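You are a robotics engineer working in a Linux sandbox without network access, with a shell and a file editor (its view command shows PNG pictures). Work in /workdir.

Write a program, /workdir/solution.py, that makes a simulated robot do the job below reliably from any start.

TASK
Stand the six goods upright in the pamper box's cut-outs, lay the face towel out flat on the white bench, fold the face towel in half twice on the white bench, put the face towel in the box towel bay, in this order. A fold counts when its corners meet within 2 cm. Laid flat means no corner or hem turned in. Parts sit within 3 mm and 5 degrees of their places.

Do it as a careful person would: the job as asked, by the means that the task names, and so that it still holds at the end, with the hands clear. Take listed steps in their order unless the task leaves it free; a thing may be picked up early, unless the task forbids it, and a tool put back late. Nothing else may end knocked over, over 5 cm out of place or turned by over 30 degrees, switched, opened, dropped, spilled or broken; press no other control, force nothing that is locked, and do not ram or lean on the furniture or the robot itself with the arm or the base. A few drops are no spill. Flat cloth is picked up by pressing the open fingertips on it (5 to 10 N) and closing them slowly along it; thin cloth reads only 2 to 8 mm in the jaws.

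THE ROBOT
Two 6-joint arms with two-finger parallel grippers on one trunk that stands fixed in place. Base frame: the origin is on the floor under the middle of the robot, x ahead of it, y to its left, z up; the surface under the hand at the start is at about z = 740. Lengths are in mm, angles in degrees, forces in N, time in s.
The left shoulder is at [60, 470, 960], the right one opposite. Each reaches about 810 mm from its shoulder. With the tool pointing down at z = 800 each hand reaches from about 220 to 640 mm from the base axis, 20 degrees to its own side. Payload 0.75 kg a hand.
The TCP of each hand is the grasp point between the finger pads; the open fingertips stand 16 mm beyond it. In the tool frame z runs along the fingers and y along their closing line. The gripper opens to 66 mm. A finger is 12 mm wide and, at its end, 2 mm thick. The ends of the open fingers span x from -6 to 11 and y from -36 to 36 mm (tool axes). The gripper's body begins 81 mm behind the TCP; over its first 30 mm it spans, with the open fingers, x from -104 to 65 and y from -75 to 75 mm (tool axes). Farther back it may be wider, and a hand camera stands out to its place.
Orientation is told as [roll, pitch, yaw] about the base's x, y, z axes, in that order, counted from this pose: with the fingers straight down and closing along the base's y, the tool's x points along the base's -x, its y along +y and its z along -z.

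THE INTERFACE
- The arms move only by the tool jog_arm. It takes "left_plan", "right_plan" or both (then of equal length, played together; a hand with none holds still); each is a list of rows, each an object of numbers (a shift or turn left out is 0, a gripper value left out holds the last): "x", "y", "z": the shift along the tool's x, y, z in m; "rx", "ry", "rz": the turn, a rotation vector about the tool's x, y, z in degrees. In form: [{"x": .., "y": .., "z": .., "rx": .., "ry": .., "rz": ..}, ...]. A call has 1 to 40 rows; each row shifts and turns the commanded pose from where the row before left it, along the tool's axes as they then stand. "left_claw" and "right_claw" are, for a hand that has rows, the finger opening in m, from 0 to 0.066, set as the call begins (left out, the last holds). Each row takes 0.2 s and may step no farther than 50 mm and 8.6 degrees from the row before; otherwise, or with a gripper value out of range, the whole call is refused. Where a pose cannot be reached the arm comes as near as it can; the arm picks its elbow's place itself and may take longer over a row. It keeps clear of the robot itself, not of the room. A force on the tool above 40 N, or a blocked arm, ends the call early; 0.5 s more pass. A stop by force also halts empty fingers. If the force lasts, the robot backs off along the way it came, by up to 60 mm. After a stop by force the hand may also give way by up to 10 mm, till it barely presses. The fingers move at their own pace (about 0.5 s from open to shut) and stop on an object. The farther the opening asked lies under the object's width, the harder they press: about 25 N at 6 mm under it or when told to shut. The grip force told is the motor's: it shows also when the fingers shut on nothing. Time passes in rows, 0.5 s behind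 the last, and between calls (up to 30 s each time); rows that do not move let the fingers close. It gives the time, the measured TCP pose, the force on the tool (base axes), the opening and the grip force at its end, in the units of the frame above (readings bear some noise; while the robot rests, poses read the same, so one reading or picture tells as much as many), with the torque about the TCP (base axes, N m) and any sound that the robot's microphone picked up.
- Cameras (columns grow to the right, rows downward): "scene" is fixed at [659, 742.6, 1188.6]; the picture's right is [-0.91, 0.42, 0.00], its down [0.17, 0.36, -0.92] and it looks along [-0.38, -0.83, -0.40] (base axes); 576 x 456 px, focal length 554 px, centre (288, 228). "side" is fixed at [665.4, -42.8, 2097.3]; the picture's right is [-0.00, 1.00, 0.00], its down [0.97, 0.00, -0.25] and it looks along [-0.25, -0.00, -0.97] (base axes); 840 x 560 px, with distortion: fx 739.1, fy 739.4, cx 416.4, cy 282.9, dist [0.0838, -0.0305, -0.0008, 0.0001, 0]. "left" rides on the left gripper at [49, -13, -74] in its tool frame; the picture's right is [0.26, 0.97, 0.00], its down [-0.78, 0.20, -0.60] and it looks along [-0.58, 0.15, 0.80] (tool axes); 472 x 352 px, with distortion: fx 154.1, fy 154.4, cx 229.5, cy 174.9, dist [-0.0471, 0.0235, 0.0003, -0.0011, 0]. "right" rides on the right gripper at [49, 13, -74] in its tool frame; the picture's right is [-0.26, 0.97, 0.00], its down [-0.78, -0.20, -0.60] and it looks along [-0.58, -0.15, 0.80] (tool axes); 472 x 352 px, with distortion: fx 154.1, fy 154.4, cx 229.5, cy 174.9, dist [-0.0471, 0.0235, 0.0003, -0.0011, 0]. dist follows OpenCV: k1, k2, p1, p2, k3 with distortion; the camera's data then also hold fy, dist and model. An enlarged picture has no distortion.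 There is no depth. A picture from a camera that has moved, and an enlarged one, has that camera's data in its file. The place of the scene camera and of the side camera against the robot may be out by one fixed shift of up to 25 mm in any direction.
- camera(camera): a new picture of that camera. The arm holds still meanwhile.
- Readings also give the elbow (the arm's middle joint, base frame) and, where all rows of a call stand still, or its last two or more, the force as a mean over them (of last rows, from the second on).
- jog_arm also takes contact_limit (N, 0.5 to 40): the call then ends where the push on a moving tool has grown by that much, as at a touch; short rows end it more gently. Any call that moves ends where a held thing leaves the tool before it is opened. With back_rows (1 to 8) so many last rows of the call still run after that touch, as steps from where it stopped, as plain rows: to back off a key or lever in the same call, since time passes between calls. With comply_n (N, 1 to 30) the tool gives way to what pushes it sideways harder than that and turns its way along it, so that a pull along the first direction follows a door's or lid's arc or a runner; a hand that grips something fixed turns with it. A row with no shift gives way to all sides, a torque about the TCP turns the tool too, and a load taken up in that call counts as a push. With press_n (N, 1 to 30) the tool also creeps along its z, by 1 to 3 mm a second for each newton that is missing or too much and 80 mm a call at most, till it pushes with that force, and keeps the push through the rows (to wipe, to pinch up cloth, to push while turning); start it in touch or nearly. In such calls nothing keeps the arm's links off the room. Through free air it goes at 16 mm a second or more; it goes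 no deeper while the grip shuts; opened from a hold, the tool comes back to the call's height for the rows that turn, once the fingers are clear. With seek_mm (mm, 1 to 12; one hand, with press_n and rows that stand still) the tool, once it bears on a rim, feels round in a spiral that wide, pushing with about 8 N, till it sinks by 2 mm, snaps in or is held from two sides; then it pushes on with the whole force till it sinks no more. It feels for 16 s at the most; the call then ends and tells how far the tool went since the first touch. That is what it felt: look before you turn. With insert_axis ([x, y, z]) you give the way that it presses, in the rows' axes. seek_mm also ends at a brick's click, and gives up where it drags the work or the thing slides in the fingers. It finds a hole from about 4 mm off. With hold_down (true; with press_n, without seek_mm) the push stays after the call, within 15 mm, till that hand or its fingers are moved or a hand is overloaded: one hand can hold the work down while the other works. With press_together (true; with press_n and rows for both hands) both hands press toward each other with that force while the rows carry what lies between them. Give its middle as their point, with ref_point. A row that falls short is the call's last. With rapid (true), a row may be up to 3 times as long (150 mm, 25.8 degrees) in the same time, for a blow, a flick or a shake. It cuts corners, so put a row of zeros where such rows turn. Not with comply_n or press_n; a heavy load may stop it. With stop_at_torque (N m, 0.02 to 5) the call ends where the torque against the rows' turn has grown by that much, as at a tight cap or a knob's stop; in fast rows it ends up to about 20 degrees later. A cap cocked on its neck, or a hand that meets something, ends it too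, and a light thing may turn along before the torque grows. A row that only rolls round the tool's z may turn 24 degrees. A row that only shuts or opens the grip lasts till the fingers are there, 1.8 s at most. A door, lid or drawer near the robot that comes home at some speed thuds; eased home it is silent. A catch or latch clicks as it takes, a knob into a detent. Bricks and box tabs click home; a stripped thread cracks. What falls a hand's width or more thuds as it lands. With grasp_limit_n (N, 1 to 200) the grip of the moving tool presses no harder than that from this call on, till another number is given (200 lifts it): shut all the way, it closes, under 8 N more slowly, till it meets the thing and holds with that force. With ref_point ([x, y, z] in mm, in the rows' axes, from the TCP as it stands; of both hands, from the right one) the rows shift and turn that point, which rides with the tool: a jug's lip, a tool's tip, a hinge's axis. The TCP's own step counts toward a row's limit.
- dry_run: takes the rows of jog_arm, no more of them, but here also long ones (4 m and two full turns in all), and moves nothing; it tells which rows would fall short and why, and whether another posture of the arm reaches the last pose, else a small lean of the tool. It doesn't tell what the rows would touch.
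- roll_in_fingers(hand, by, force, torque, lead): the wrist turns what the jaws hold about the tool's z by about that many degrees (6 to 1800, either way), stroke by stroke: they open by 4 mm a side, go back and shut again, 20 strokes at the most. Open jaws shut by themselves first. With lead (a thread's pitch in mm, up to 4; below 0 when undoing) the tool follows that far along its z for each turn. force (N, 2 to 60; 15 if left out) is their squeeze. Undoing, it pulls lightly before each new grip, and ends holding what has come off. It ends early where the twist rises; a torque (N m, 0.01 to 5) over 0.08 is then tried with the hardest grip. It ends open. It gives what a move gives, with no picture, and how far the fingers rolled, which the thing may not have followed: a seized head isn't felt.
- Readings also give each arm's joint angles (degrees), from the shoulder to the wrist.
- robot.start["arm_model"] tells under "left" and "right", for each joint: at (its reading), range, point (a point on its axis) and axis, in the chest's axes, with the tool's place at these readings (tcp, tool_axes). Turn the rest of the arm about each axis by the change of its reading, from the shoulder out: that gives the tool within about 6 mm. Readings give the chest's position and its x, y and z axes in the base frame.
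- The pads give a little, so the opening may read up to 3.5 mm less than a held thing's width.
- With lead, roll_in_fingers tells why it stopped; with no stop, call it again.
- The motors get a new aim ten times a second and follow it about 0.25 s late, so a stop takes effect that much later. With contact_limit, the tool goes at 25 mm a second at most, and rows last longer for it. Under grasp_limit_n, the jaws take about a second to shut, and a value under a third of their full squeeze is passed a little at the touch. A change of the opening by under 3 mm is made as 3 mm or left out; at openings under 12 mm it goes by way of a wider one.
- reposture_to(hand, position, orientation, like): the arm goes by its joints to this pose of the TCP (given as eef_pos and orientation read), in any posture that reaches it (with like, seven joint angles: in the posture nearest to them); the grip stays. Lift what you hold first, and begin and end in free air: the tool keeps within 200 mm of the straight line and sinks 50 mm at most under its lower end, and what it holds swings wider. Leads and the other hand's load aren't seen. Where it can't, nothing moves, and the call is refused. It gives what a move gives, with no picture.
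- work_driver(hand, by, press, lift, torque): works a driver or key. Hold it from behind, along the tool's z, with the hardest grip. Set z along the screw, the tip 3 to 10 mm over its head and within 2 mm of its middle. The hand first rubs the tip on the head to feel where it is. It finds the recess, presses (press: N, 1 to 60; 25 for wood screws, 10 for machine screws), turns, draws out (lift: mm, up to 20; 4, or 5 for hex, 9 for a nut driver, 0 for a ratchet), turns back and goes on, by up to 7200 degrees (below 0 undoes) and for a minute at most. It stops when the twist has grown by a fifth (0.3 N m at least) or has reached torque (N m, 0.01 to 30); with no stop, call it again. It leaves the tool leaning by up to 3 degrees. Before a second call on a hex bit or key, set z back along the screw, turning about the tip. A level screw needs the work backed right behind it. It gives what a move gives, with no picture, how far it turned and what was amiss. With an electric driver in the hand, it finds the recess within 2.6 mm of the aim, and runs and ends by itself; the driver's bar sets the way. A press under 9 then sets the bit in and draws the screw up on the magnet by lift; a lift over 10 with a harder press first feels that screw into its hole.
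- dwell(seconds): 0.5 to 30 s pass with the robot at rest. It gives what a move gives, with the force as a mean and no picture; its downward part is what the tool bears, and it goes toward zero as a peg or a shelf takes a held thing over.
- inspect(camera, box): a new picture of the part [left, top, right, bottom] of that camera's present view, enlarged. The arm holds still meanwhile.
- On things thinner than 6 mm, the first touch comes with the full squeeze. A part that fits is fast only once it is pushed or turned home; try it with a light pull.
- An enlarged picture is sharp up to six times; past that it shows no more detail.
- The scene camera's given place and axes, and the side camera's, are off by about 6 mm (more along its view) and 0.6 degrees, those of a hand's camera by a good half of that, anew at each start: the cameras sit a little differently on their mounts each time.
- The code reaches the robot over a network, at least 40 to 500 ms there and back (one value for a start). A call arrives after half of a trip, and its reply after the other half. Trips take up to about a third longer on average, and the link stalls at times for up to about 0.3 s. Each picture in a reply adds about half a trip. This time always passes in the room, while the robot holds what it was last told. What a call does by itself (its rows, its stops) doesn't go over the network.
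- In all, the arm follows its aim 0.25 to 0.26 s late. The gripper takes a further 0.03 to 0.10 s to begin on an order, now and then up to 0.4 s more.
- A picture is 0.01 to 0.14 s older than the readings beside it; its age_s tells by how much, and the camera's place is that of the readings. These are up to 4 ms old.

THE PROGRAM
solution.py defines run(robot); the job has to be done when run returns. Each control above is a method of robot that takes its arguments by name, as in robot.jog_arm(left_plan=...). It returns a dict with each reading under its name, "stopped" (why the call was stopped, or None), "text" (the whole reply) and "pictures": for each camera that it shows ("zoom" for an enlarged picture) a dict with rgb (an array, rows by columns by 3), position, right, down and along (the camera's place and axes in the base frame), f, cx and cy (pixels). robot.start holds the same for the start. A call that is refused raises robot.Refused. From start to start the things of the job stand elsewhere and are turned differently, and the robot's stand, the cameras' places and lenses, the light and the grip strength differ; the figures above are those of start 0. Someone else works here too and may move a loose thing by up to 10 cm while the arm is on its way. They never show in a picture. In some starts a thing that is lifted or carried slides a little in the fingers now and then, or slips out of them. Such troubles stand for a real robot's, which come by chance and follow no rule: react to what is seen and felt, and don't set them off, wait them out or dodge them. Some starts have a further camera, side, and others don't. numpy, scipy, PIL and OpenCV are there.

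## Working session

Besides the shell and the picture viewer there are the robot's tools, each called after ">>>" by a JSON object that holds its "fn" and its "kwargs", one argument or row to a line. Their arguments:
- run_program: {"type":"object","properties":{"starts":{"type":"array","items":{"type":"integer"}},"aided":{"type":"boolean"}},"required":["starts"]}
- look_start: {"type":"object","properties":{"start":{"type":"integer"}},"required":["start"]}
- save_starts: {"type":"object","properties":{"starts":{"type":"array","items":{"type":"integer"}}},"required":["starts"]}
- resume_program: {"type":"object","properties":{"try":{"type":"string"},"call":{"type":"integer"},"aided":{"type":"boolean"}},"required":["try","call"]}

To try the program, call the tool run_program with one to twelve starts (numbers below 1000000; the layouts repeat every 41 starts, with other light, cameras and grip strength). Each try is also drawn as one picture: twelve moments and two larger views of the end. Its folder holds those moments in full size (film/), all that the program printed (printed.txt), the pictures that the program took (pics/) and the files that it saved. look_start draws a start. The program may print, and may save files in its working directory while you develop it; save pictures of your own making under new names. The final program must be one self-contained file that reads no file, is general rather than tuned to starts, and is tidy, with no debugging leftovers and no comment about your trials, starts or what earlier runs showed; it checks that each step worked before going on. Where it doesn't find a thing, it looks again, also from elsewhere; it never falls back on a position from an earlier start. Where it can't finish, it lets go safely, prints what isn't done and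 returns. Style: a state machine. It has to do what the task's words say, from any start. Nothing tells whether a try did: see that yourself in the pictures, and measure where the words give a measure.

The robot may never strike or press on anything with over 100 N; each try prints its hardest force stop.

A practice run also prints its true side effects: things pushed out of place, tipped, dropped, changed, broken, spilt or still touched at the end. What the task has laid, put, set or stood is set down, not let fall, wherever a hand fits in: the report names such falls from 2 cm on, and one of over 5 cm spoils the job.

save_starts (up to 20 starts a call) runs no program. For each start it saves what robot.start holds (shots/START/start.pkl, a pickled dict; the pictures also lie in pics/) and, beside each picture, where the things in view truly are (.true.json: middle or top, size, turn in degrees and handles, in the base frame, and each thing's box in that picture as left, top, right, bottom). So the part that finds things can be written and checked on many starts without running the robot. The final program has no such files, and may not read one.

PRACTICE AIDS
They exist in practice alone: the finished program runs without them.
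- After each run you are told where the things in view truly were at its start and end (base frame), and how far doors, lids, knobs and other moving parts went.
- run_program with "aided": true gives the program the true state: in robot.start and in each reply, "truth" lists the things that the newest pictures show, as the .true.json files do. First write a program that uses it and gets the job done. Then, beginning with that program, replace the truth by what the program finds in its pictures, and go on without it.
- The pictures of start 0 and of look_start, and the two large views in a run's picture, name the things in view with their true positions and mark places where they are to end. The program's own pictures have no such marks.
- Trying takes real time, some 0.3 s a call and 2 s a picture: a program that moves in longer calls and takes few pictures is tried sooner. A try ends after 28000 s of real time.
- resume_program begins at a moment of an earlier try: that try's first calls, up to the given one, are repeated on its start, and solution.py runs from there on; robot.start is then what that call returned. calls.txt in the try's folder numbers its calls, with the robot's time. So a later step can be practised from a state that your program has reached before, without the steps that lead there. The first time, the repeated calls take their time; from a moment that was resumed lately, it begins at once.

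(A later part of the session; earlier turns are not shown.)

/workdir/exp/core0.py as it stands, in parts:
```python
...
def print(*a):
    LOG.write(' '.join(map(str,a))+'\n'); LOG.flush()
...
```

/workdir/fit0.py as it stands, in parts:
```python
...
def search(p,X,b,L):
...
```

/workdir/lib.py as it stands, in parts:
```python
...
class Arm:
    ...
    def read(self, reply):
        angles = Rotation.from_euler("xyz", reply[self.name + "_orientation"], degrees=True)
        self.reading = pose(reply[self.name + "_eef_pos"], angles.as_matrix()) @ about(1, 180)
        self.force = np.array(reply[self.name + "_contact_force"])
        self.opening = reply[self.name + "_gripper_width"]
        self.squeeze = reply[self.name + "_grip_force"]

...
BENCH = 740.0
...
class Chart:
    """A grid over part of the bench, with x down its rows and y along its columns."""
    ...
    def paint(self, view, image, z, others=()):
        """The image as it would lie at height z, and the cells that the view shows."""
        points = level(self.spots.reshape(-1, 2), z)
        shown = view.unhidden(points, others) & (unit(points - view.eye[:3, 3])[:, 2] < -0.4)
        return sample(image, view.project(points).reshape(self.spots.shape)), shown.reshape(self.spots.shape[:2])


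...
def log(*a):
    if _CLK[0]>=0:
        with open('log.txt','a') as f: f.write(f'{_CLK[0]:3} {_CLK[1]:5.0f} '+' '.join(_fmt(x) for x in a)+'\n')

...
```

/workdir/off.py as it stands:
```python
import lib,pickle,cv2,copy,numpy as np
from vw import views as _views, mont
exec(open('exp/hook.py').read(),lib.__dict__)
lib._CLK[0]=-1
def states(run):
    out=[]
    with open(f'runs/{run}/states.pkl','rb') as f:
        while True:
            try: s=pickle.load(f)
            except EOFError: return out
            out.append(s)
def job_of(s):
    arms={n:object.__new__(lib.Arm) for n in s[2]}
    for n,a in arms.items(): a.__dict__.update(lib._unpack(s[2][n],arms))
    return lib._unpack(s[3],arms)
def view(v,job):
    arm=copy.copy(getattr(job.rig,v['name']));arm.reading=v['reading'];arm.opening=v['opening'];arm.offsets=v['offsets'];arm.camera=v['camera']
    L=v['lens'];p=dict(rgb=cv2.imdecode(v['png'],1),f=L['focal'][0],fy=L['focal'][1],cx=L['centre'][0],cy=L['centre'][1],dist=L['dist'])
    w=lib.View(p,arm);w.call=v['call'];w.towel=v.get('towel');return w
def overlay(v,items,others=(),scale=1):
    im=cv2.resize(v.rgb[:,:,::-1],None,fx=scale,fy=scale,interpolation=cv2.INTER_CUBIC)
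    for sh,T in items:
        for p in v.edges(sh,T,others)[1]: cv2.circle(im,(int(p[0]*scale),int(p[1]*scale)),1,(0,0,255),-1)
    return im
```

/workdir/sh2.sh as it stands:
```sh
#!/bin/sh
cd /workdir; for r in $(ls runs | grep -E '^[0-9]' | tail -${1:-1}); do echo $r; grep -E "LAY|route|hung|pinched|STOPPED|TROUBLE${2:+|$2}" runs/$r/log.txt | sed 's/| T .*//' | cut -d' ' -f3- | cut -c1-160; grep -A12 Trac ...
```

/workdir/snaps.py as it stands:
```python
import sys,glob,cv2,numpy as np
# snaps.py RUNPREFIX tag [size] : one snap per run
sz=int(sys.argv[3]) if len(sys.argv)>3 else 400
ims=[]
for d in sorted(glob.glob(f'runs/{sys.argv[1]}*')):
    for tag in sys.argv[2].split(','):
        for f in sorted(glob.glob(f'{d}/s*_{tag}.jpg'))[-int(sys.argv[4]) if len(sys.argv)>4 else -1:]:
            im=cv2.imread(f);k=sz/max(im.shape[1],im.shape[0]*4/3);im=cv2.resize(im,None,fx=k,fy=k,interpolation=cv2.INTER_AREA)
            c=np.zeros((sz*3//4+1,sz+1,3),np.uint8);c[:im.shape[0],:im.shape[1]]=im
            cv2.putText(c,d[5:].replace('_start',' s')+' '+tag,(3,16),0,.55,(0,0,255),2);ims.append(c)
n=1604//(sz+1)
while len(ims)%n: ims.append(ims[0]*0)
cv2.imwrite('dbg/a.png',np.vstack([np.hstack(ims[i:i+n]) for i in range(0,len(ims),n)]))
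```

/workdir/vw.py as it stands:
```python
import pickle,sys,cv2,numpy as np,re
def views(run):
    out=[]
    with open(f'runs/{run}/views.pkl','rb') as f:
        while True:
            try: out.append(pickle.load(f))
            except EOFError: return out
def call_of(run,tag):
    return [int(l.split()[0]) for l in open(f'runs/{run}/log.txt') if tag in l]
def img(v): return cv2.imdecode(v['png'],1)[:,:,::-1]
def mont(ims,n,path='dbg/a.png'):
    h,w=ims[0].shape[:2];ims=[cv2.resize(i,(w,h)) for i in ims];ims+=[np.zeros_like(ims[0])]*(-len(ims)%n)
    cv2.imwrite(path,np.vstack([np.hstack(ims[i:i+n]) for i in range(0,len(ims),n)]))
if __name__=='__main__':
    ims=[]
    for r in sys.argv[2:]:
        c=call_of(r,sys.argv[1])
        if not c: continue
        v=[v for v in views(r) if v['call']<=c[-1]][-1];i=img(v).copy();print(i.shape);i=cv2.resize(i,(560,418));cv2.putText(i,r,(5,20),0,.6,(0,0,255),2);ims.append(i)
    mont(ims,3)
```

```bash
cd /workdir && for d in runs/085*; do awk -v d=$d '/== /{s=$4} /STOPPED/{print substr(d,10),$1,s,substr($0,19,95)}' $d/log.txt; done; for s in 0 13 17 18 21 23 28; do echo -n "s$s "; tac runs/069_start$s/log.txt | sed '/== stow/q' | tac | grep -E "down|jaws \[|STOPPED" | cut -d' ' -f3- | cut -c1-70 | tr -s ' ' | sed -n '1p;$p' | tr '\n' ';'; echo; done; grep -A12 "== fold" runs/085_start13/log.txt | tail -12 | cut -c1-150
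```

```text
start13 133 insert stopped in row 11 (right hand): the held thing left the tool; the commanded pose is now the mea
start13 348 fold stopped in row 3 (left hand): the force on the tool passed its limit at 40 N (the readings are 
start17 210 spread stopped in row 5 (right hand): the held thing left the tool; the commanded pose is now the meas
start17 427 fold stopped in row 3 (left hand): the force on the tool passed its limit at 40 N (the readings are 
start21 207 spread stopped in row 4 (right hand): the held thing left the tool; the commanded pose is now the meas
start21 473 fold stopped in row 2 (right hand): the force on the tool passed its limit at 40 N (the readings are
start24 103 insert stopped in row 5 (right hand): the held thing left the tool; the commanded pose is now the meas
start29 617 fold stopped in row 3 (left hand): the force on the tool passed its limit at 40 N (the readings are 
start30 409 stow stopped in row 3 (right hand): the held thing left the tool; the commanded pose is now the meas
start34 369 fold stopped in row 2 (right hand): the force on the tool passed its limit at 40 N (the readings are
s0  881 down ('right', '[0.68 -1.8 -1.73]', '[-1.1 -3.0 11.5]'); 886 jaws [8.6] [9.91 1.39 5.86] ;
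s13 1094 down ('right', '[-0.98 -1.09 -1.94]', '[-0.3 -0.8 10.0]');1100 jaws [8.7] [6.85 3.45 5.57] ;
s17  834 down ('right', '[-2.07 -1.38 -2.06]', '[-3.9 -3.8 12.4]'); 839 jaws [9.0] [5.77 1.72 5.39] ;
s18 1130 down ('right', '[-1.11 0.82 -2.07]', '[0.3 -1.6 14.1]');1136 jaws [9.0] [7.34 2.64 5.1] ;
s21  919 down ('right', '[-2.71 -1.32 -1.26]', '[-6.9 -6.2 12.6]'); 925 jaws [8.0] [7.05 1.7 6.27] ;
s23  749 down ('right', '[-3.78 -0.77 -0.58]', '[-6.1 -7.0 18.3]'); 754 jaws [8.6] [6.88 2.96 7.87] ;
s28 1214 down ('right', '[-2.23 -3.3 -1.42]', '[-6.5 -6.8 15.6]');1220 jaws [9.4] [4.34 3.14 4.93] ;
343   655 corner left 3 [271.34 83.27 740.0] [1.18 4.28 0.0]
344   655 corner right 0 [288.0 -62.65 740.0] [-3.94 3.35 0.0]
344   655 before 1 ERR(right,left) [-6.78 9.95] [-15.13 -0.06]
347   659 down ('left', '[-2.76 3.53 -1.39]', '[-4.4 11.0 16.0]') ('right', '[0.67 -0.92 -0.2]', '[-0.5 -2.3 7.2]')
347   659 jaws 
348   660 STOPPED stopped in row 3 (left hand): the force on the tool passed its limit at 40 N (the readings are from after the stop); the commanded p
348   660 jaws [37.5 36.0] [-29.2 15.16 2.37] [-13.46 -11.62 3.47] 
349   662 jaws [17.1 17.1] [-3.83 -0.48 8.21] [-5.68 -3.74 10.04] 
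350   663 jaws [4.7 4.0] [2.35 -3.78 7.33] [0.41 1.53 9.15] 
351   664 jaws [4.7 4.0] [2.57 -3.86 7.42] [0.6 1.64 9.25] 
351   664 pinched [[4.7 10.8] [4.0 33.0]] | T [[570 -16 749] [313 -39 763] [313 -40 760] [572 -31 744]] open 0.47 top 764.0
351   664 bite [23.9 -26.32] [28.01 28.34]
```

```bash
cd /workdir && python3 lat.py 085_start13 085_start17 085_start29 085_start35 085_start18 069_start13 069_start21 2>&1 | grep -v "down\|jaws"; python3 snaps.py 085 stowed 300 12 >/dev/null; ls dbg/a.png
```

```text
069_start13 box 85
   pinched    10  -9   2 |   4 -12  13 |  -5 -18  26 |   8 -10  25  tilt -0.5 z 8 -90
   route      10  -6   5 |   4  -6  16 |  -5  -6  31 |   8  -0  27  tilt 0.0 z 231 -90
   released   15  -5   2 |   8 -11  10 |  -1 -21  21 |  14 -15  24  tilt 0.1 z 35 -90
   stowed    -10 -41 -25 |   4 -45 -22 |  -7 -51 -12 |  13 -47  -1  tilt 0.1 z 35 -90
069_start21 box 99
   pinched    12  -7   3 |   6 -10  11 |   0 -12  13 |   6  -9  25  tilt -0.5 z 8 -90
   route      11  -6   4 |   4  -7  13 |  -1  -7  15 |   4  -1  25  tilt -0.9 z 236 -90
   released   17  -1   1 |  12  -9   9 |   5 -11  12 |  12 -13  23  tilt -0.3 z 34 -90
   stowed      7 -38 -27 |   2 -43 -21 |   8 -51 -21 |  18 -45  -7  tilt -0.3 z 34 -90
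085_start13 box 85
   pinched   -97  63  -3 | -86  73   1 | -99  70   7 | -90  46  12  tilt -0.1 z 8 -90
   route     -70 -50 -110 | -67 -40 -110 | -74 -43 -94 | -73 -43 -57  tilt 0.2 z 233 -90
   released   -2  46 -26 | -79 100 -26 | -87  85 -25 | -88  41 -26  tilt -0.7 z 33 -90
   stowed     -3  47 -26 | -79 100 -26 | -88  86 -24 | -88  43 -26  tilt -0.7 z 33 -90
085_start17 box -91
   pinched    -5  -4  -0 | -13  -6   5 | -11 -10  13 |  -9  -6  22  tilt 0.4 z 8 90
   route      55 -112 -215 | -13  -2   7 | -11  -2  15 |  -9   3  21  tilt 0.9 z 234 90
   released   57  53 -32 |  -1  -1   4 |  -4  -8  12 |  -4  -8  21  tilt -1.0 z 39 90
   stowed     58  54 -32 |   2 -28 -32 |   4 -37 -29 |  14 -24 -15  tilt -1.0 z 39 90
085_start18 box -111
   pinched    11  -4   2 |  -1  -9  15 |  -1 -12  28 |   7  -9  33  tilt 0.4 z 8 90
   route      10  -3   4 |  -1  -3  17 |  -3  -1  30 |   6   4  33  tilt 0.4 z 231 90
   released    9  -6   3 |  -4 -14  14 | -11 -23  26 |  -5 -19  31  tilt -0.6 z 36 90
   stowed     13 -27 -27 |  -5 -37 -22 |  -6 -43 -16 |   5 -37  -3  tilt -0.6 z 36 90
085_start29 box -84
   pinched     1  -3  -2 |   4  -7   8 |  -3  -7  10 |   9  -8  30  tilt -0.3 z 9 -90
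   route      -7  -5 -50 |   4  -2  10 |  -3  -3  12 |   8   2  30  tilt -0.4 z 235 -90
   released   40  41 -30 |   7 -10   6 |  -0 -11   7 |   8 -20  27  tilt 0.9 z 37 -90
   stowed     41  41 -30 |   4 -36 -30 |  -0 -46 -26 |  18 -36 -14  tilt 0.9 z 37 -90
085_start35 box 70
   pinched    -0  -3   3 |  -7  -9  19 |  -2 -13  32 |  -1  -4  26  tilt -0.3 z 8 -90
   route      -1  -2   4 |  -8  -2  22 |  -3  -1  35 |  -2   5  25  tilt 0.2 z 231 -90
   released   -6  -4   1 | -14 -14  15 |  -8 -23  26 |  -6 -12  23  tilt 0.1 z 35 -90
   stowed     -1 -28 -28 | -14 -40 -21 |  -5 -43 -12 |   1 -32  -2  tilt 0.1 z 35 -90
dbg/a.png
```

View /workdir/dbg/a.png

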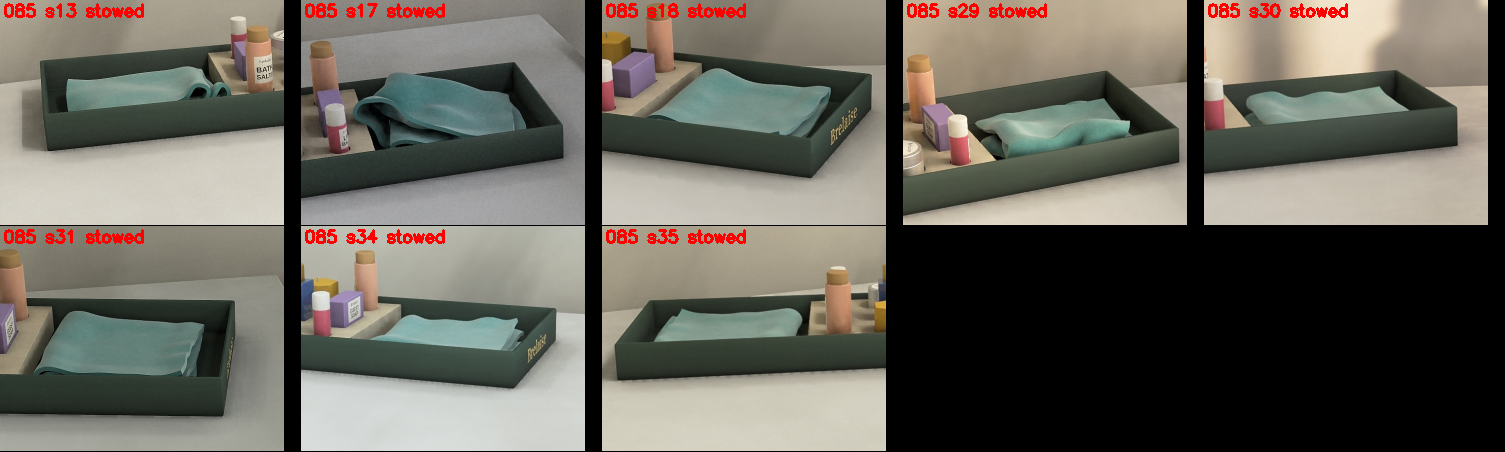

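```bash
cd /workdir && for d in runs/085*; do grep -E "verdict" -B3 $d/log.txt | grep -E "shape|creases|verdict" | sed 's/| T.*//;s/\[\[.*//' | cut -d' ' -f3- | cut -c1-75 | tr -s ' ' | tr '\n' ';' | sed "s/^/${d#runs/085_} /"; echo; done | grep .; sed -n '/fold2/,/== stow/p' runs/085_start13/log.txt | grep -E "fold2|shape|dragged|towel " | cut -c1-330
```

```text
start13  817 shape [161.72 146.95 150.55 144.73] [5.49 7.75 21.14 6.87] 0.97 ; 817 creases 0.00; 817 verdict return_box SPREAD 93.5 0:[0.0 0.0] 2:[57.0 6.0] 3:[48.0 -79.0];
start17  985 verdict unfold SPREAD 105.1 0:[0.0 0.0] 3:[-82.0 -56.0] 1:[9.0 -3.0] 2;
start18  977 shape [159.89 151.72 143.9 149.29] [2.7 8.11 2.38 4.04] 1.01 ; 977 creases 0.00; 977 verdict return_box SPREAD 24.0 0:[0.0 0.0] 3:[10.0 17.0] 2:[17.0 17.0];
start29 1556 shape [178.24 146.86 138.32 145.9] [22.64 10.54 0.99 1.52] 0.99 ;1556 creases 34.67;1556 verdict unfold SPREAD 96.5 3:[0.0 0.0] 2:[79.0 32.0] 1:[89.0 36.0] 0:[;
start30  898 shape [158.67 148.25 141.62 142.25] [3.25 4.89 2.28 4.09] 0.96 ; 898 creases 0.00; 898 verdict return_box SPREAD 17.2 2:[0.0 0.0] 3:[8.0 10.0] 0:[11.0 7.0] 1;
start31 1122 shape [152.54 145.23 146.12 148.12] [1.07 5.52 0.49 5.44] 0.97 ;1122 creases 0.00;1122 verdict return_box SPREAD 18.0 3:[0.0 0.0] 0:[10.0 15.0] 1:[12.0 2.0] ;
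start34 1748 shape [153.04 145.38 149.5 147.24] [1.2 1.76 2.58 4.58] 0.98 ;1748 creases 0.00;1748 verdict return_box SPREAD 26.4 3:[0.0 0.0] 2:[6.0 18.0] 1:[18.0 19.0] ;
start35  805 shape [158.93 151.76 144.23 143.54] [2.48 4.33 2.11 4.04] 0.99 ; 805 creases 0.00; 805 verdict return_box SPREAD 17.0 3:[0.0 0.0] 0:[11.0 12.0] 1:[15.0 3.0] ;
361   677 fold2 8 | T [[571 -16 749] [581 -25 755] [566 -24 762] [573 -31 745]] open 0.28 top 776.0 SPREAD 15.1 3:[0.0 0.0] 0:[-0.0 15.0] 1:[9.0 5.0] 2:[-6.0 8.0] z [ 5.  9. 15. 22.]
361   677 == inspect_towel 
369   699 towel [496.47 38.22 740.0] 0.27 1.00 2
369   699 shape [163.76 147.67 150.9 157.86] [4.55 2.5 11.11 5.38] 1.12 [[427.96 -53.04] [587.99 -18.25] [561.14 126.96] [412.0 104.01]] | T [[571 -16 749] [581 -25 755] [566 -24 762] [573 -31 745]] open 0.28 top 776.0
373   709 dragged left 7 [-0.3 0.04 40.65] [-5.9 9.6 2.5]  SPREAD 15.1 3:[0.0 0.0] 0:[-2.0 15.0] 1:[8.0 6.0] 2:[-7.0 7.0] z [ 5.  9. 15. 22.]
374   711 == inspect_towel 
382   733 towel [496.74 37.62 740.0] 0.27 1.00 2
382   733 shape [157.71 164.72 148.67 148.87] [5.09 4.7 0.72 10.13] 1.12 [[412.56 103.34] [428.03 -53.61] [589.02 -18.76] [559.54 126.96]] | T [[571 -16 749] [581 -25 755] [566 -24 762] [573 -31 745]] open 0.28 top 776.0
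391   746 dragged left 7 [3.85 -0.32 15.69] [-7.7 17.2 4.7]  SPREAD 17.8 3:[0.0 0.0] 0:[-9.0 13.0] 1:[5.0 9.0] 2:[-9.0 -2.0] z [ 5.  9. 15. 22.]
392   748 == inspect_towel 
399   766 towel [387.12 -50.04 740.0] 0.27 1.00 2
399   766 shape [154.08 166.7 148.28 152.25] [5.98 3.9 4.9 8.73] 1.12 [[281.55 -35.75] [369.01 -162.59] [496.08 -54.7] [400.8 58.91]] | T [[476 -60 749] [489 -64 755] [476 -75 762] [485 -73 745]] open 0.28 top 774.0
```

```bash
cd /workdir && python3 - <<'E'
import glob,json,collections,pickle
D=collections.Counter()
for d in sorted(glob.glob('shots/*')):
    for f in glob.glob(d+'/pics/*scene*.true.json')[:1]:
        t=json.load(open(f));t=t if isinstance(t,list) else t.get('things',t)
        for e in t:
            if 'bench' in e['name']: D[(str(e.get('top') or e.get('centre')).split(',')[0],str(e.get('size')))]+=1
print(D)
E
grep -n "front" src/*.py | cut -c1-170; sed -n '/== fold/,$p' runs/085_start38/log.txt | grep -E "fold1|shape|dragged|touch|creases|==" | head -9 | cut -c1-230; sed -n '/== fold/,$p' runs/085_start21/log.txt | grep -E "corner|bite|peek|over|fold1|pinched|before" | head -24 | sed 's/| T.*open/open/' | cut -c1-150
```

```text
Counter({('[540.0', '[1380.0, 680.0]'): 41, ('[590.0', '[1380.0, 680.0]'): 17, ('[490.0', '[1380.0, 680.0]'): 11, ('[640.0', '[1380.0, 680.0]'): 1})
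src/20_shapes.py:79:        front = [(ray * face).sum(1) > 0 for face in (first, second)]
src/20_shapes.py:80:        outline = front[0] != front[1]
src/20_shapes.py:85:        shown = outline | (front[0] & (crease[:, 0] > 0))
src/70_goods.py:81:        self.front = min(305.0, footprint(self.box)[:, 0].min())
src/70_goods.py:120:            self.front = min(self.front, T[0, 3] - good.radius)
src/70_goods.py:152:            steady = holes[:, 0].min() > self.front + 10 and footprint(end)[:, 0].min() > max(200, self.front - 70)
src/70_goods.py:211:            ends = [T for T in ends if footprint(T)[:, 0].min() > max(200, self.front - 70) and slide_is_free(self.box, T, self.loose)]
src/70_goods.py:428:        places = [upright([x, -410, BENCH], yaw_of(self.box)) for x in np.arange(max(self.front + 140, 380), 600, 25)]
src/80_towel.py:204:                if nearest + shift[0] > min(nearest, max(self.front - 80, 210)) - 1 and all(
src/80_towel.py:208:        self.drag(np.array([max(self.front + 130, 420), MIDLINE, BENCH]) - middle, 60, 0)
src/80_towel.py:255:            self.drag(np.array([max(self.front + 130, 420), -60, BENCH]) - outline.middle, 0, 0)
src/80_towel.py:262:        near = max(self.front + 60, 340)
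src/80_towel.py:277:        near = max(self.front + 5, 275)
src/80_towel.py:297:        near = corners[:, 0].min() - max(self.front, 258)
src/80_towel.py:304:        return np.array([max(self.front, 258) + 10 - self.corners[:, 0].min(), MIDLINE - self.corners[:, 1].mean(), 0])
src/80_towel.py:325:            shift = np.array([max(self.front, 258) + 165, MIDLINE, BENCH]) - corners.mean(0)
src/80_towel.py:367:        shift = np.array([max(self.front + 105, 380), -60, BENCH]) - self.corners.mean(0)
500  1057 == fold 
516  1088 fold1 8 | T [[568 176 748] [589 -115 760] [587 -128 744] [574 170 743]] open 0.52 top 760.0 ERR(right,left) [2.62 12.89] [-5.7 6.28]
516  1088 == inspect_towel 
524  1112 shape [150.91 303.58 146.72 296.5] [2.05 7.53 4.56 1.97] 1.03 [[444.84 -131.64] [595.42 -121.58] [569.16 180.86] [423.4 164.09]] | T [[568 176 748] [589 -115 760] [587 -128 744] [574 170 743]] open 0.52 top 760.0
524  1112 creases 0.00
524  1112 == bring_half 
535  1133 touch 6.06 [-2.4 -2.7 7.5] 
536  1138 dragged right 7 [4.86 -2.96 8.06] [-6.3 -13.9 6.2]  ERR(right,left) [11.0 -1.0] [4.0 7.0]
537  1140 == inspect_towel 
405   943 corner left 3 [284.7 149.35 740.0] [3.34 -3.2 0.0]
406   943 corner right 0 [269.78 -131.36 740.0] [2.72 1.09 0.0]
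406   943 before 0 ERR(right,left) [-291.94 19.96] [-5.93 -283.98]
410   955 pinched [[4.0 7.7] [4.0 23.8]] open 0.97 top 773.0
410   955 bite [11.11 -11.04] [10.26 10.19]
411   959 peek [0.44 -1.28 -1.16] [-1.45 -0.45 0.12] [3.4 3.8] 
412   959 corner left 2 [551.99 156.01 740.0] [-16.31 -6.14 0.0]
413   959 corner right 1 [543.56 -143.26 740.0] [-23.24 -11.8 0.0]
415   963 over [-28.22 -10.83 17.86] [-30.17 25.43 18.36] open 0.46 top 788.0
418   968 fold1 24 open 0.51 top 760.0 ERR(right,left) [12.04 11.96] [18.01 1.94]
468  1092 corner left 3 [273.01 88.5 740.0] [0.7 -0.44 0.0]
469  1092 corner right 0 [280.96 -59.76 740.0] [0.21 -0.28 0.0]
469  1092 before 1 ERR(right,left) [10.31 10.71] [-18.11 -3.48]
476  1104 pinched [[3.5 23.9] [3.8 9.7]] open 0.48 top 763.0
476  1104 bite [22.86 -24.99] [28.8 31.11]
477  1108 peek [0.77 -1.34 10.05] [3.23 1.04 8.8] [3.1 2.8] 
479  1109 corner left 2 [564.86 107.57 740.0] [-7.06 8.34 0.0]
480  1109 corner right 1 [574.23 -43.27 740.0] [-6.65 7.54 0.0]
482  1113 over [-27.22 -16.68 31.45] [-28.25 18.62 30.9] open 0.27 top 790.0
568  1352 pinched [[4.0 24.1] [3.7 24.0]] open 0.43 top 776.0
606  1442 == recover 
```

```bash
cd /workdir && grep -E "shape" runs/085_start21/log.txt | sed -n '/^39[0-9]\|^40[0-9]/p' | cut -c1-260; grep -E "^41[058] " runs/085_start21/log.txt | sed 's/.*| T/T/' | cut -c1-110; sed -n '/^537/,/^548/p' runs/085_start38/log.txt | grep -E "shape|creases" | cut -c1-250;  cat hv.py | head -30; grep -l '640.0' shots/*/pics/*scene*.true.json | head; python3 hv.py 4 085s21:405,412,413 085s38:541,543 085s37:4,5,42
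```

```text
402   930 shape [299.74 293.61 287.1 285.35] [3.37 3.04 5.06 3.63] 0.96 [[267.06 -132.45] [566.8 -131.46] [568.3 162.15] [281.36 152.54]] | T [[284 159 759] [265 -133 743] [562 -142 745] [568 154 743]] open 1.0 top 759.0
410   955 jaws [4.0 4.0] [1.95 -2.21 0.42] [1.43 1.03 0.67] 
T [[291 127 773] [278 -125 746] [538 -149 745] [554 149 743]] open 0.97 top 773.0
410   955 bite [11.11 -11.04] [10.26 10.19]
T [[534 151 788] [511 -124 761] [543 -146 745] [548 151 743]] open 0.46 top 788.0
T [[568 153 744] [554 -135 758] [542 -147 744] [550 151 743]] open 0.51 top 760.0 ERR(right,left) [12.04 11.96
418   968 == inspect_towel 
544  1161 shape [140.55 312.87 153.54 263.69] [0.07 17.02 12.03 1.27] 0.96 [[316.92 61.13] [334.26 -78.34] [627.03 32.02] [557.56 168.94]] | T [[619 38 748] [343 -59 759] [332 -59 744] [616 31 743]] open 0.49 top 773.0
544  1161 creases 12.50
import sys
from vw import *
# hv.py cols RUN:call,call ... : hand views at or just before those calls
ims=[]
for a in sys.argv[2:]:
    r,cs=a.split(':');r=r.replace('s','_start');V=views(r)
    for c in cs.split(','):
        v=[v for v in V if v['call']<=int(c)][-1];i=img(v).copy();n=int(sys.argv[1]);w=1590//n;i=cv2.resize(i,(w,w*352//472),interpolation=cv2.INTER_AREA);cv2.putText(i,f"{a.split(':')[0]} {v['call']}",(5,20),0,.6,(0,0,255),2);ims.append(i)
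mont(ims,int(sys.argv[1]))
shots/40/pics/000_scene.true.json
```

View /workdir/dbg/a.png

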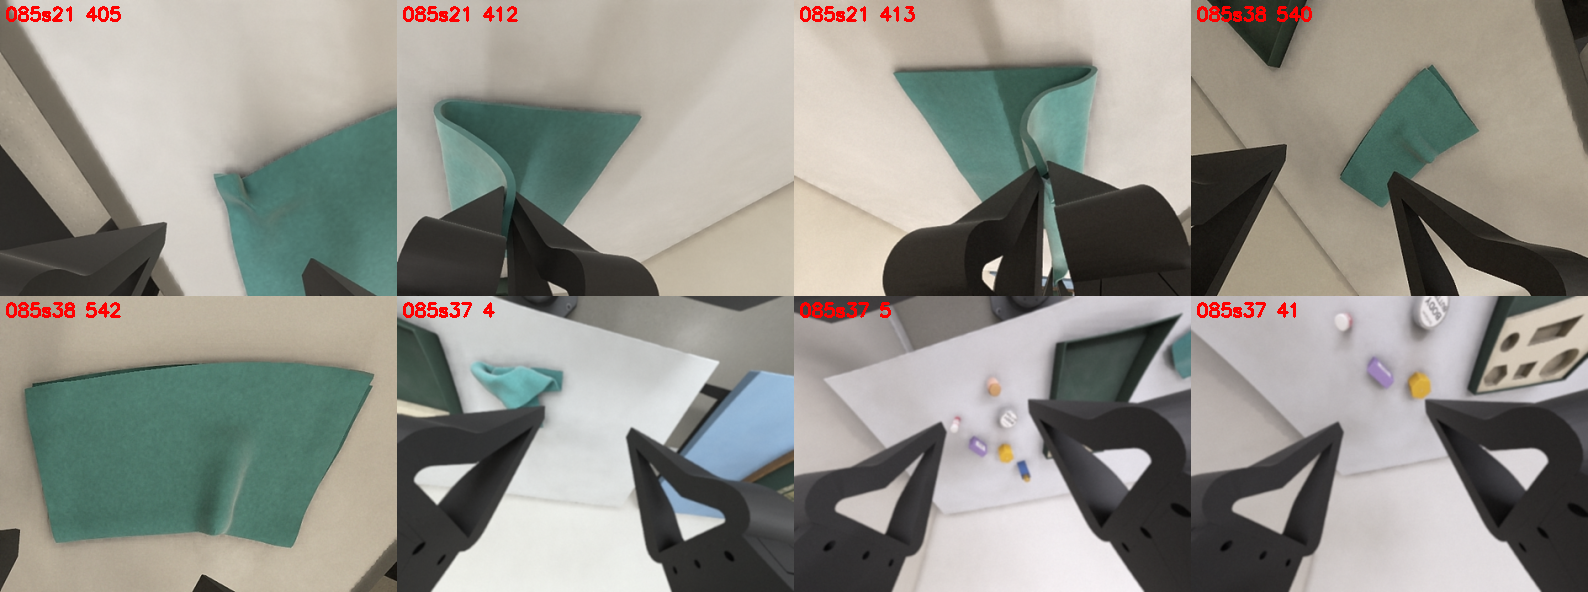

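```bash
cd /workdir && cat > f1.py <<'E'
import sys,glob,re,numpy as np,ast
def corners(l):
    m=re.search(r'T (\[\[.*\]\])',l);return np.array(ast.literal_eval(m[1].replace(' ',',')),float)
def vecs(l): return [np.array(list(map(float,t.split()))) for t in re.findall(r'\[([^\[\]]*)\]',l.split('|')[0])]
R=[]
for d in sorted(sum([glob.glob(f'runs/{a}*') for a in sys.argv[1:]],[])):
    L=open(d+'/log.txt').read().splitlines();way='?'
    for i,l in enumerate(L):
        w=l.split()
        if w[2]=='lying': way=w[3]
        if w[2]=='shape' and '| T' in l: C0=corners(l)
        if w[2]=='before' and w[3]=='0': on=dict(C0=C0,cor={})
        if w[2]=='corner': cor=globals().setdefault('cor',{});cor[int(w[4])]=vecs(l)[-2:]
        if w[2]=='pinched' and '| T' in l: P=corners(l);jaw=[v[0] for v in vecs(l)]
        if w[2]=='bite': bite=vecs(l)
        if w[2]=='over' and '| T' in l: O=corners(l);over=vecs(l)
        if w[2]=='fold1' and 'ERR' in l:
            F=corners(l);C0=on['C0'];ah=cor[1][0]+cor[2][0]-cor[0][0]-cor[3][0];ah/=np.linalg.norm(ah);M=np.array([ah,np.cross([0,0,1],ah),[0,0,1]]).T
            for j,(n,f,s) in enumerate(((3,2,1),(0,1,-1))):
                kn,kf=[np.linalg.norm((C0-cor[k][0])[:,:2],axis=1).argmin() for k in (n,f)]
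                S=np.array([1,-s,1]);tips=cor[f][0]+M@over[j]
                seen=(cor[n][0]-C0[kn])@M*S;tb=bite[j]*S[:2]+seen[:2]
                row=[*tb,C0[kn][2]-740,jaw[j],*((P[kf]-C0[kf])@M)[:1],*((cor[f][0]-F[kf])@M*S)[:2],*((O[kn]-tips)@M*S),*((F[kn]-tips)@M*S)[:2],F[kn][2]-740,*((F[kn]-F[kf])@M*S)[:2]]
                R.append((s,row));print(d[5:].replace('_start','s').ljust(6),'LR'[j],way.rjust(2),'lean',w[3].rjust(2),'bite %3.0f %3.0f z%3.0f jaw %.1f drag %3.0f farerr %3.0f %3.0f | held %3.0f %3.0f %3.0f | free %3.0f %3.0f z%3.0f | err %3.0f %3.0f'%tuple(row)) if not globals().get('Q') else 0
for s in (1,-1):
    A=np.array([r for t,r in R if t==s]);print(s,len(A),A.mean(0).round(1),A.std(0).round(1),sep='\n')
E
python3 f1.py 069 085 | sort -k2,2 -s | cut -c1-140
```

```text
1
22
-1
22
  17.8   0.7  12.4]
  13.3  -4.3  -3.6]
[4.  2.5 1.9 0.8 3.7 3.7 4.2 4.6 4.5 4.8 6.9 4.1 4.5 4.3 2.7]
[  7.6  12.6   4.1   3.5 -16.5  -1.2  -0.5   2.5   0.2   5.6  23.8 -11.8
[  8.2  13.    4.2   3.8 -17.3   1.6   1.8   1.1  -2.4   4.   27.1 -13.6
069s0  L -1 lean 24 bite  11  16 z  3 jaw 4.1 drag -11 farerr   2   3 | held  -5  -4  -0 | free  13 -18 z 22 | err -10  -7
069s0  R -1 lean 24 bite   8  12 z  6 jaw 3.2 drag -24 farerr   1   9 | held  -0 -10  14 | free  23 -17 z  9 | err  -3  15
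[3.5 3.8 3.4 0.8 4.5 3.6 4.  3.8 4.7 7.4 6.3 5.4 5.4 6.7 3.1]
069s13 L  1 lean 24 bite   6  10 z  4 jaw 3.7 drag -19 farerr  -4  -9 | held   4   3  12 | free  25  -7 z 13 | err  -5  -4
069s17 L  1 lean 24 bite   6   8 z  3 jaw 3.8 drag -19 farerr  -4  -3 | held   6   4   3 | free  26 -14 z 15 | err  -5  -6
069s18 L  1 lean 24 bite  12  11 z  3 jaw 2.6 drag -19 farerr  -0  -2 | held  -1  -5  13 | free  21 -11 z  7 | err  -5  -4
069s21 L  1 lean 24 bite   8   7 z  3 jaw 3.5 drag -11 farerr  -5  -7 | held   3   9  -1 | free  24  -6 z 12 | err  -6  -4
069s23 L  1 lean 24 bite   5  13 z  3 jaw 3.5 drag -16 farerr  -2  -2 | held   6   6   1 | free  25 -12 z 14 | err  -5  -3
069s24 L  1 lean 24 bite   9  15 z  3 jaw 5.1 drag -22 farerr   0   6 | held   3   1   2 | free  25 -17 z 14 | err  -2  -2
069s28 L  1 lean 24 bite   9  17 z  3 jaw 3.8 drag -13 farerr  -1   3 | held  -0   4   6 | free  22  -9 z 19 | err  -4   1
069s29 L -1 lean 16 bite  13   7 z  3 jaw 2.6 drag -18 farerr   7  -0 | held   1   1   2 | free  22  -8 z  9 | err   3   1
069s30 L  1 lean 16 bite   1  15 z  4 jaw 3.8 drag -20 farerr  -7   0 | held   8  -1   2 | free  28 -14 z 21 | err  -7  -3
085s13 L  1 lean 24 bite   5   6 z  3 jaw 2.5 drag -12 farerr  -2  -8 | held   4   7   7 | free  15   4 z  9 | err -14   2
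085s17 L -1 lean 16 bite   3  12 z  3 jaw 2.3 drag  -5 farerr  -4  -3 | held   3  -8  14 | free  28 -12 z  6 | err  -4  -8
085s18 L  1 lean 24 bite   9  13 z  3 jaw 4.1 drag -14 farerr  -1  -2 | held  -4   1   2 | free  17 -10 z 22 | err -11  -4
085s21 L -1 lean 24 bite  12  21 z 19 jaw 4.0 drag -14 farerr   2  -5 | held  10  -6  30 | free  44  -8 z  4 | err  18  -2
085s29 L  1 lean 24 bite  12  14 z  3 jaw 3.5 drag -16 farerr   6   3 | held   1   6  -0 | free  29 -14 z 14 | err   8  -3
085s30 L -1 lean 32 bite   1  10 z  3 jaw 3.8 drag -15 farerr  -5   1 | held   9   0   2 | free  24 -10 z 23 | err -10   0
085s31 L -1 lean 32 bite  11  15 z  3 jaw 3.8 drag -22 farerr  -3   5 | held   1  -3  -1 | free  24 -20 z 12 | err  -5  -9
085s34 L -1 lean 24 bite  11  10 z  7 jaw 2.8 drag -22 farerr   3   0 | held   3  -2   9 | free  18  -7 z 10 | err  -4   1
085s34 L  1 lean 24 bite   9  12 z  3 jaw 5.3 drag -14 farerr  -1   1 | held   1   3  -1 | free  16 -16 z 16 | err -12  -7
085s35 L  1 lean 16 bite   5  19 z  3 jaw 3.0 drag -19 farerr  -5   5 | held   4  -0  -1 | free  28 -20 z 15 | err  -5  -6
085s37 L  1 lean  8 bite   6  15 z  4 jaw 2.4 drag -20 farerr  -1   3 | held  -2  -5  11 | free  23 -15 z  8 | err  -6  -5
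085s38 L -1 lean  8 bite   5  12 z  5 jaw 2.4 drag -24 farerr  -3  -0 | held  -1  -6  11 | free  26 -15 z  8 | err  -6  -6
069s13 R  1 lean 24 bite   9  19 z  3 jaw 3.4 drag -17 farerr   2   9 | held  -1  -4   0 | free  20 -19 z 19 | err  -4  11
069s17 R  1 lean 24 bite   5  14 z  3 jaw 3.5 drag -14 farerr  -3   4 | held  10   1   4 | free  39 -12 z 20 | err   6  15
069s18 R  1 lean 24 bite   8  17 z  3 jaw 4.3 drag -18 farerr   3   2 | held  -4  -2   1 | free  25 -12 z 20 | err  -1  13
069s21 R  1 lean 24 bite  15  13 z  3 jaw 4.2 drag -18 farerr   6   5 | held  -2  -5   1 | free  22 -19 z 19 | err   0  11
069s23 R  1 lean 24 bite   8  18 z  4 jaw 6.6 drag -10 farerr   3   3 | held   3  -4   2 | free  28 -15 z 21 | err   3  10
069s24 R  1 lean 24 bite   4  10 z  4 jaw 4.8 drag -14 farerr  -5  -7 | held   3   5   4 | free  29  -6 z 24 | err  -4   9
069s28 R  1 lean 24 bite   9  12 z  3 jaw 3.0 drag -22 farerr   6   1 | held  -6   1  -2 | free  15 -14 z 18 | err  -5  10
069s29 R -1 lean 16 bite  10  13 z  4 jaw 3.6 drag -18 farerr   4   2 | held  -2  -6   2 | free  24 -18 z 16 | err   0   6
069s30 R  1 lean 16 bite  -2  12 z  3 jaw 3.2 drag -22 farerr  -2   0 | held   7   3  -3 | free  30 -12 z 17 | err  -1  11
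085s13 R  1 lean 24 bite  13  13 z  5 jaw 4.0 drag  -9 farerr   0   9 | held   1 -10  12 | free  19 -22 z 10 | err  -6  14
085s17 R -1 lean 16 bite   2  14 z  3 jaw 3.8 drag -19 farerr  -2   4 | held   6  -6   4 | free  35 -18 z 20 | err   2  14
085s18 R  1 lean 24 bite  10  14 z  5 jaw 2.9 drag -21 farerr   3   4 | held  -0  -2   8 | free  25 -13 z  9 | err   0  15
085s21 R -1 lean 24 bite  15  12 z  3 jaw 4.0 drag -24 farerr   2   4 | held  -3  -6   3 | free  41 -17 z 18 | err  12  12
085s29 R  1 lean 24 bite   9  12 z  3 jaw 3.9 drag -16 farerr  10   1 | held  -4  -6  -2 | free  17 -12 z 26 | err  -1  16
085s30 R -1 lean 32 bite   4  12 z  9 jaw 3.2 drag -16 farerr  -5   0 | held  11 -11  15 | free  33 -14 z  9 | err   1   9
085s31 R -1 lean 32 bite   5   9 z  4 jaw 3.4 drag -17 farerr  -3  -4 | held   9   3   4 | free  36  -6 z 19 | err   3  17
085s34 R -1 lean 24 bite  12  12 z  4 jaw 3.7 drag -18 farerr   4  -1 | held   0   1   6 | free  25 -14 z 20 | err   3   9
085s34 R  1 lean 24 bite  11  11 z 10 jaw 3.0 drag -15 farerr   4  -1 | held   2   1   9 | free  33 -10 z 18 | err   9  16
085s35 R  1 lean 16 bite   6  10 z  3 jaw 3.8 drag -16 farerr   5  -5 | held   1   4   1 | free  26  -7 z 19 | err   2  13
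085s37 R  1 lean  8 bite  11  13 z  3 jaw 3.5 drag -16 farerr   3  -1 | held  -4   2   0 | free  21 -10 z 21 | err  -4  14
085s38 R -1 lean  8 bite   8  14 z  4 jaw 3.8 drag -17 farerr  -1   2 | held   1  -1   5 | free  31 -13 z 20 | err   3  13
```

```bash
cd /workdir && cat > /tmp/a.py <<'E'
import off,lib,numpy as np,glob,re,cv2
from lib import *
from vw import views
def front_edge(views):
    chart = Chart((180, -560), (340, 560), 2)
    steps=[]
    for view in views:
        colours, shown = chart.paint(view, view.colours, BENCH)
        step = np.linalg.norm(colours[4:] - colours[:-4], axis=2)
        steps.append(np.where(shown[4:] & shown[:-4], step, np.nan))
    steps=np.hstack(steps);n=np.isfinite(steps).sum(1)
    m=np.array([np.nanmedian(s) if k>100 else 0 for s,k in zip(steps,n)])
    return chart.spots[2:-2,0,0],m,n
for d in sorted(glob.glob('runs/069*')+glob.glob('runs/085*')+glob.glob('runs/0[45]*_start40')):
    r=d[5:]
    try: S=[s for s in off.states(r) if s[1]=='survey'][0]
    except Exception as e: continue
    job=off.job_of(S);V=[v for v in views(r) if v['call']<=6][:2]
    for v in V: a=getattr(job.rig,v['name']);v['offsets']=a.offsets;v['camera']=a.camera
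    x,m,n=front_edge([off.view(v,job) for v in V]);k=m.argmax()
    import json
    t=json.load(open(glob.glob(f"shots/{r.split('start')[1]}/pics/*scene*.true.json")[0]));t=t if isinstance(t,list) else t.get('things',t)
    b=[e for e in t if 'bench' in e['name']][0]
    print(r,(b.get('top') or b.get('centre'))[0]-340,'found',x[k],round(m[k],2),'on bench',round(m[x>(b.get('top') or b.get('centre'))[0]-325].max(),3),'seen from',x[n>100][0],'front',round(job.front))
E
python3 - < /tmp/a.py 2>&1 | tail -30
```

```text
069_start0 200.0 found 212 0.57 on bench 0.404 seen from 188 front 299
069_start13 200.0 found 204 0.3 on bench 0.037 seen from 184 front 305
069_start17 200.0 found 208 0.29 on bench 0.032 seen from 192 front 235
069_start18 200.0 found 214 0.35 on bench 0.339 seen from 198 front 305
069_start21 200.0 found 208 0.37 on bench 0.053 seen from 184 front 305
069_start23 150.0 found 208 0.53 on bench 0.53 seen from 184 front 279
069_start24 200.0 found 204 0.27 on bench 0.052 seen from 188 front 227
069_start28 200.0 found 212 0.33 on bench 0.22 seen from 184 front 213
069_start29 200.0 found 190 0.34 on bench 0.105 seen from 184 front 305
069_start30 200.0 found 202 0.28 on bench 0.014 seen from 184 front 240
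069_start31 250.0 found 232 0.26 on bench 0.017 seen from 184 front 305
069_start33 200.0 found 212 0.19 on bench 0.141 seen from 196 front 253
085_start13 200.0 found 204 0.29 on bench 0.034 seen from 184 front 305
085_start17 200.0 found 208 0.29 on bench 0.031 seen from 192 front 235
085_start18 200.0 found 214 0.35 on bench 0.332 seen from 200 front 305
085_start21 200.0 found 208 0.38 on bench 0.053 seen from 186 front 305
085_start24 200.0 found 204 0.26 on bench 0.058 seen from 188 front 227
085_start29 200.0 found 190 0.34 on bench 0.126 seen from 184 front 305
085_start30 200.0 found 202 0.28 on bench 0.014 seen from 184 front 240
085_start31 250.0 found 232 0.27 on bench 0.017 seen from 184 front 305
085_start34 150.0 found 214 0.38 on bench 0.376 seen from 186 front 305
085_start35 200.0 found 208 0.43 on bench 0.028 seen from 184 front 305
085_start37 250.0 found 238 0.47 on bench 0.017 seen from 184 front 304
085_start38 200.0 found 212 0.5 on bench 0.251 seen from 184 front 305
```

```bash
cd /workdir && sed -n '1,64p;114,134p' src/60_plan.py; grep -E "found|again|plan|make_room" runs/085_start24/log.txt | sed -n '12,24p' | cut -c1-130
```

```text
# ------------------------------------------------------------------ choosing grasps

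PAD = np.array([2.8, 0.0, 8.0])
GAP = 5.0
WALL_OPENING = 20.0
HAND_BALLS = np.array([[-95, 0, -115, 38], [-50, 0, -128, 24], [0, 52, -78, 33], [0, -52, -78, 33], [52, 0, -78, 28],
                       [0, 0, -85, 38], [0, 0, -130, 40], [0, 0, -170, 42], [0, 35, -30, 28], [0, -35, -30, 28]])
FURNITURE = [(Shape([prism(oblong(3000, 3000), 0, BENCH - 1.5), prism(oblong(340, 1300), 0, 835)], [BOX.edges]), pose())]


@lru_cache(maxsize=None)
def hand_points(opening):
    """Points on the outside of the fingers, the gripper's body and the camera."""
    points = []
    for z in (16, 12, 8, 4, 0, -6, -12, -20, -30, -45, -60, -75):
        back = 16 - z
        for x in np.linspace(-1.4 - 0.36 * back, 8.3 + 0.2 * back, 3):
            points += [[x, side * (opening / 2 + out), z] for side in (-1, 1) for out in (0, min(2.1 + 0.45 * back, 42))]
    points += [[x, y, -81] for x in np.linspace(-104, 65, 9) for y in np.linspace(-75, 75, 8)]
    points += [[x, y, z] for x, z in ((40, -66), (72, -80), (80, -110)) for y in (-35, -12, 12, 35)]
    return np.array(points)


def clearance(points, obstacles):
    """About how far the points keep off the (shape, pose)s."""
    least = np.inf
    for shape, T in obstacles:
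        local = apply(inverse(T), points)
        least = min(least, *[(local @ planes[:, :3].T + planes[:, 3]).max(1).min() for planes in shape.solids])
    return least


def room_along(routes):
    """How far the two arms keep off each other at the least on their {arm: poses}, gone leg by leg together."""
    radii = np.concatenate([HAND_BALLS[:, 3], np.full(4, 42)])
    tracks = []
    for arm, route in routes.items():
        poses = [arm.leg(A, B)(share) for A, B in zip(route, route[1:]) for share in np.linspace(0, 1, 9)]
        tracks.append(np.array([np.vstack([apply(T, HAND_BALLS[:, :3]), arm.forearm(T)]) for T in poses]))
    return (np.linalg.norm(tracks[0][:, :, None] - tracks[1][:, None], axis=-1) - radii - radii[:, None]).min()


def vantages(arms, points, count, height):
    """So many (arm, pose)s that between them show all the points steeply and from different sides."""
    options, middle = [], points.mean(0)
    for arm, x, y, aside in product(arms, (-140, -50, 40, 130), range(-200, 201, 80), range(-135, 136, 45)):
        place = at_height(middle + [x, y, 0], height)
        T = arm.reaching(place, arm.bearing(place) + aside)
        if place[0] > 260 and arm.ease(T) > 3:
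            eye = T @ arm.camera
            pixels = arm.lens.project(apply(inverse(eye), points))
            shown = ((pixels > 10) & (pixels < arm.lens.size - 10)).all(1)
            shown &= ~hidden(apply(inverse(T), points), arm.camera[:3, 3], fingers(66.0).solids, 4)
            steep = np.clip((unit(eye[:3, 3] - points)[:, 2] - 0.55) / 0.3, 0, 1)
            options.append((shown * steep * (1 - abs(aside) / 1500), arm, T, eye[:3, 3]))
    need, chosen = np.ones(len(points)), []
    for _ in range(count):
        worth, *choice = max(options, key=lambda option: need @ option[0])
        options = [option for option in options if np.linalg.norm(option[3] - choice[2]) > 100] or options
        need *= 1 - 0.8 * worth
        chosen.append(choice[:2])
    return chosen

        middle = apply(T, UP * good.height / 2)
        reach = good.radius + lies(T) * good.height / 2
        way = np.linspace(apply(inverse(start), middle), apply(inverse(end), middle), 25)
        gaps = np.linalg.norm(np.maximum(abs(way[:, :2]) - [100, 165], 0), axis=1) - reach
        if gaps.min() < min(18, gaps[0] - 1):
            return False
    return True


def best_carry(arm, good, start, ends, obstacles):
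    """The easiest way to take a good from `start` to one of `ends`: (cost, grasp, start, end)."""
    best = (np.inf, None, None, None)
    tilts = range(60, 121, 15) if lies(ends[0]) else (35, 45, 55) if lies(start) else range(0, 65, 8)
    for grasp in [Grasp(good, facing, tilt) for facing in (0, 90)[:1 + (good.period == 180)] for tilt in tilts]:
        effort, pick = grasp.easiest(arm, [start], obstacles)
        if effort < best[0]:
            more, place = grasp.easiest(arm, ends, obstacles)
            best = min(best, (effort + more, grasp, pick, place), key=first)
    return best


117   200 found bath oil bottle [242.3 -327.6 740.0 yaw 33.4 lean 0.0] 0.62
117   200 found lip balm [667.2 -349.0 749.5 yaw -81.4 lean 90.0] 0.71
122   221 again lip balm [685.5 -341.0 740.0 yaw 0.0 lean 0.0] 0.45
122   221 found guest soap [366.7 -336.5 752.0 yaw 139.9 lean 90.0] 0.91
126   238 again guest soap [368.8 -337.2 752.0 yaw 140.4 lean 90.0] 0.52
126   238 == make_room 
126   238 plan bath oil bottle False 9.59 0 32.00
126   238 plan bath oil bottle False 9.59 0 32.00
138   264 == make_room 
152   282 found salts tube [526.3 -284.1 740.0 yaw 0.0 lean 0.0] 0.59
152   282 found bath oil bottle [536.7 -539.0 740.0 yaw 3.8 lean 0.0] 0.63
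152   282 found lip balm [667.8 -348.9 749.5 yaw -81.5 lean 90.0] 0.73
157   304 again lip balm [684.9 -344.3 740.0 yaw 0.0 lean 0.0] 0.45
```

```bash
cd /workdir && cat > /tmp/b.py <<'E'
import off,lib,numpy as np,glob,re,cv2
from lib import *
from vw import views,mont
ims=[]
for r in ('085_start37','085_start31','085_start34','085_start29'):
    S=[s for s in off.states(r) if s[1]=='survey'][0]
    job=off.job_of(S);V=[v for v in views(r) if v['call']<=6][:2]
    for v in V: a=getattr(job.rig,v['name']);v['offsets']=a.offsets;v['camera']=a.camera
    chart=Chart((130,-700),(370,700),2)
    for v in V:
        v=off.view(v,job);im,sh=chart.paint(v,np.ascontiguousarray(v.rgb[:,:,::-1]),BENCH);im=im*sh[...,None].astype(np.uint8)
        for x in (200,250): im[(x-130)//2,::8]=(0,0,255)
        ims.append(im)
mont(ims,2)
E
python3 - < /tmp/b.py
```

```text
(no output)
```

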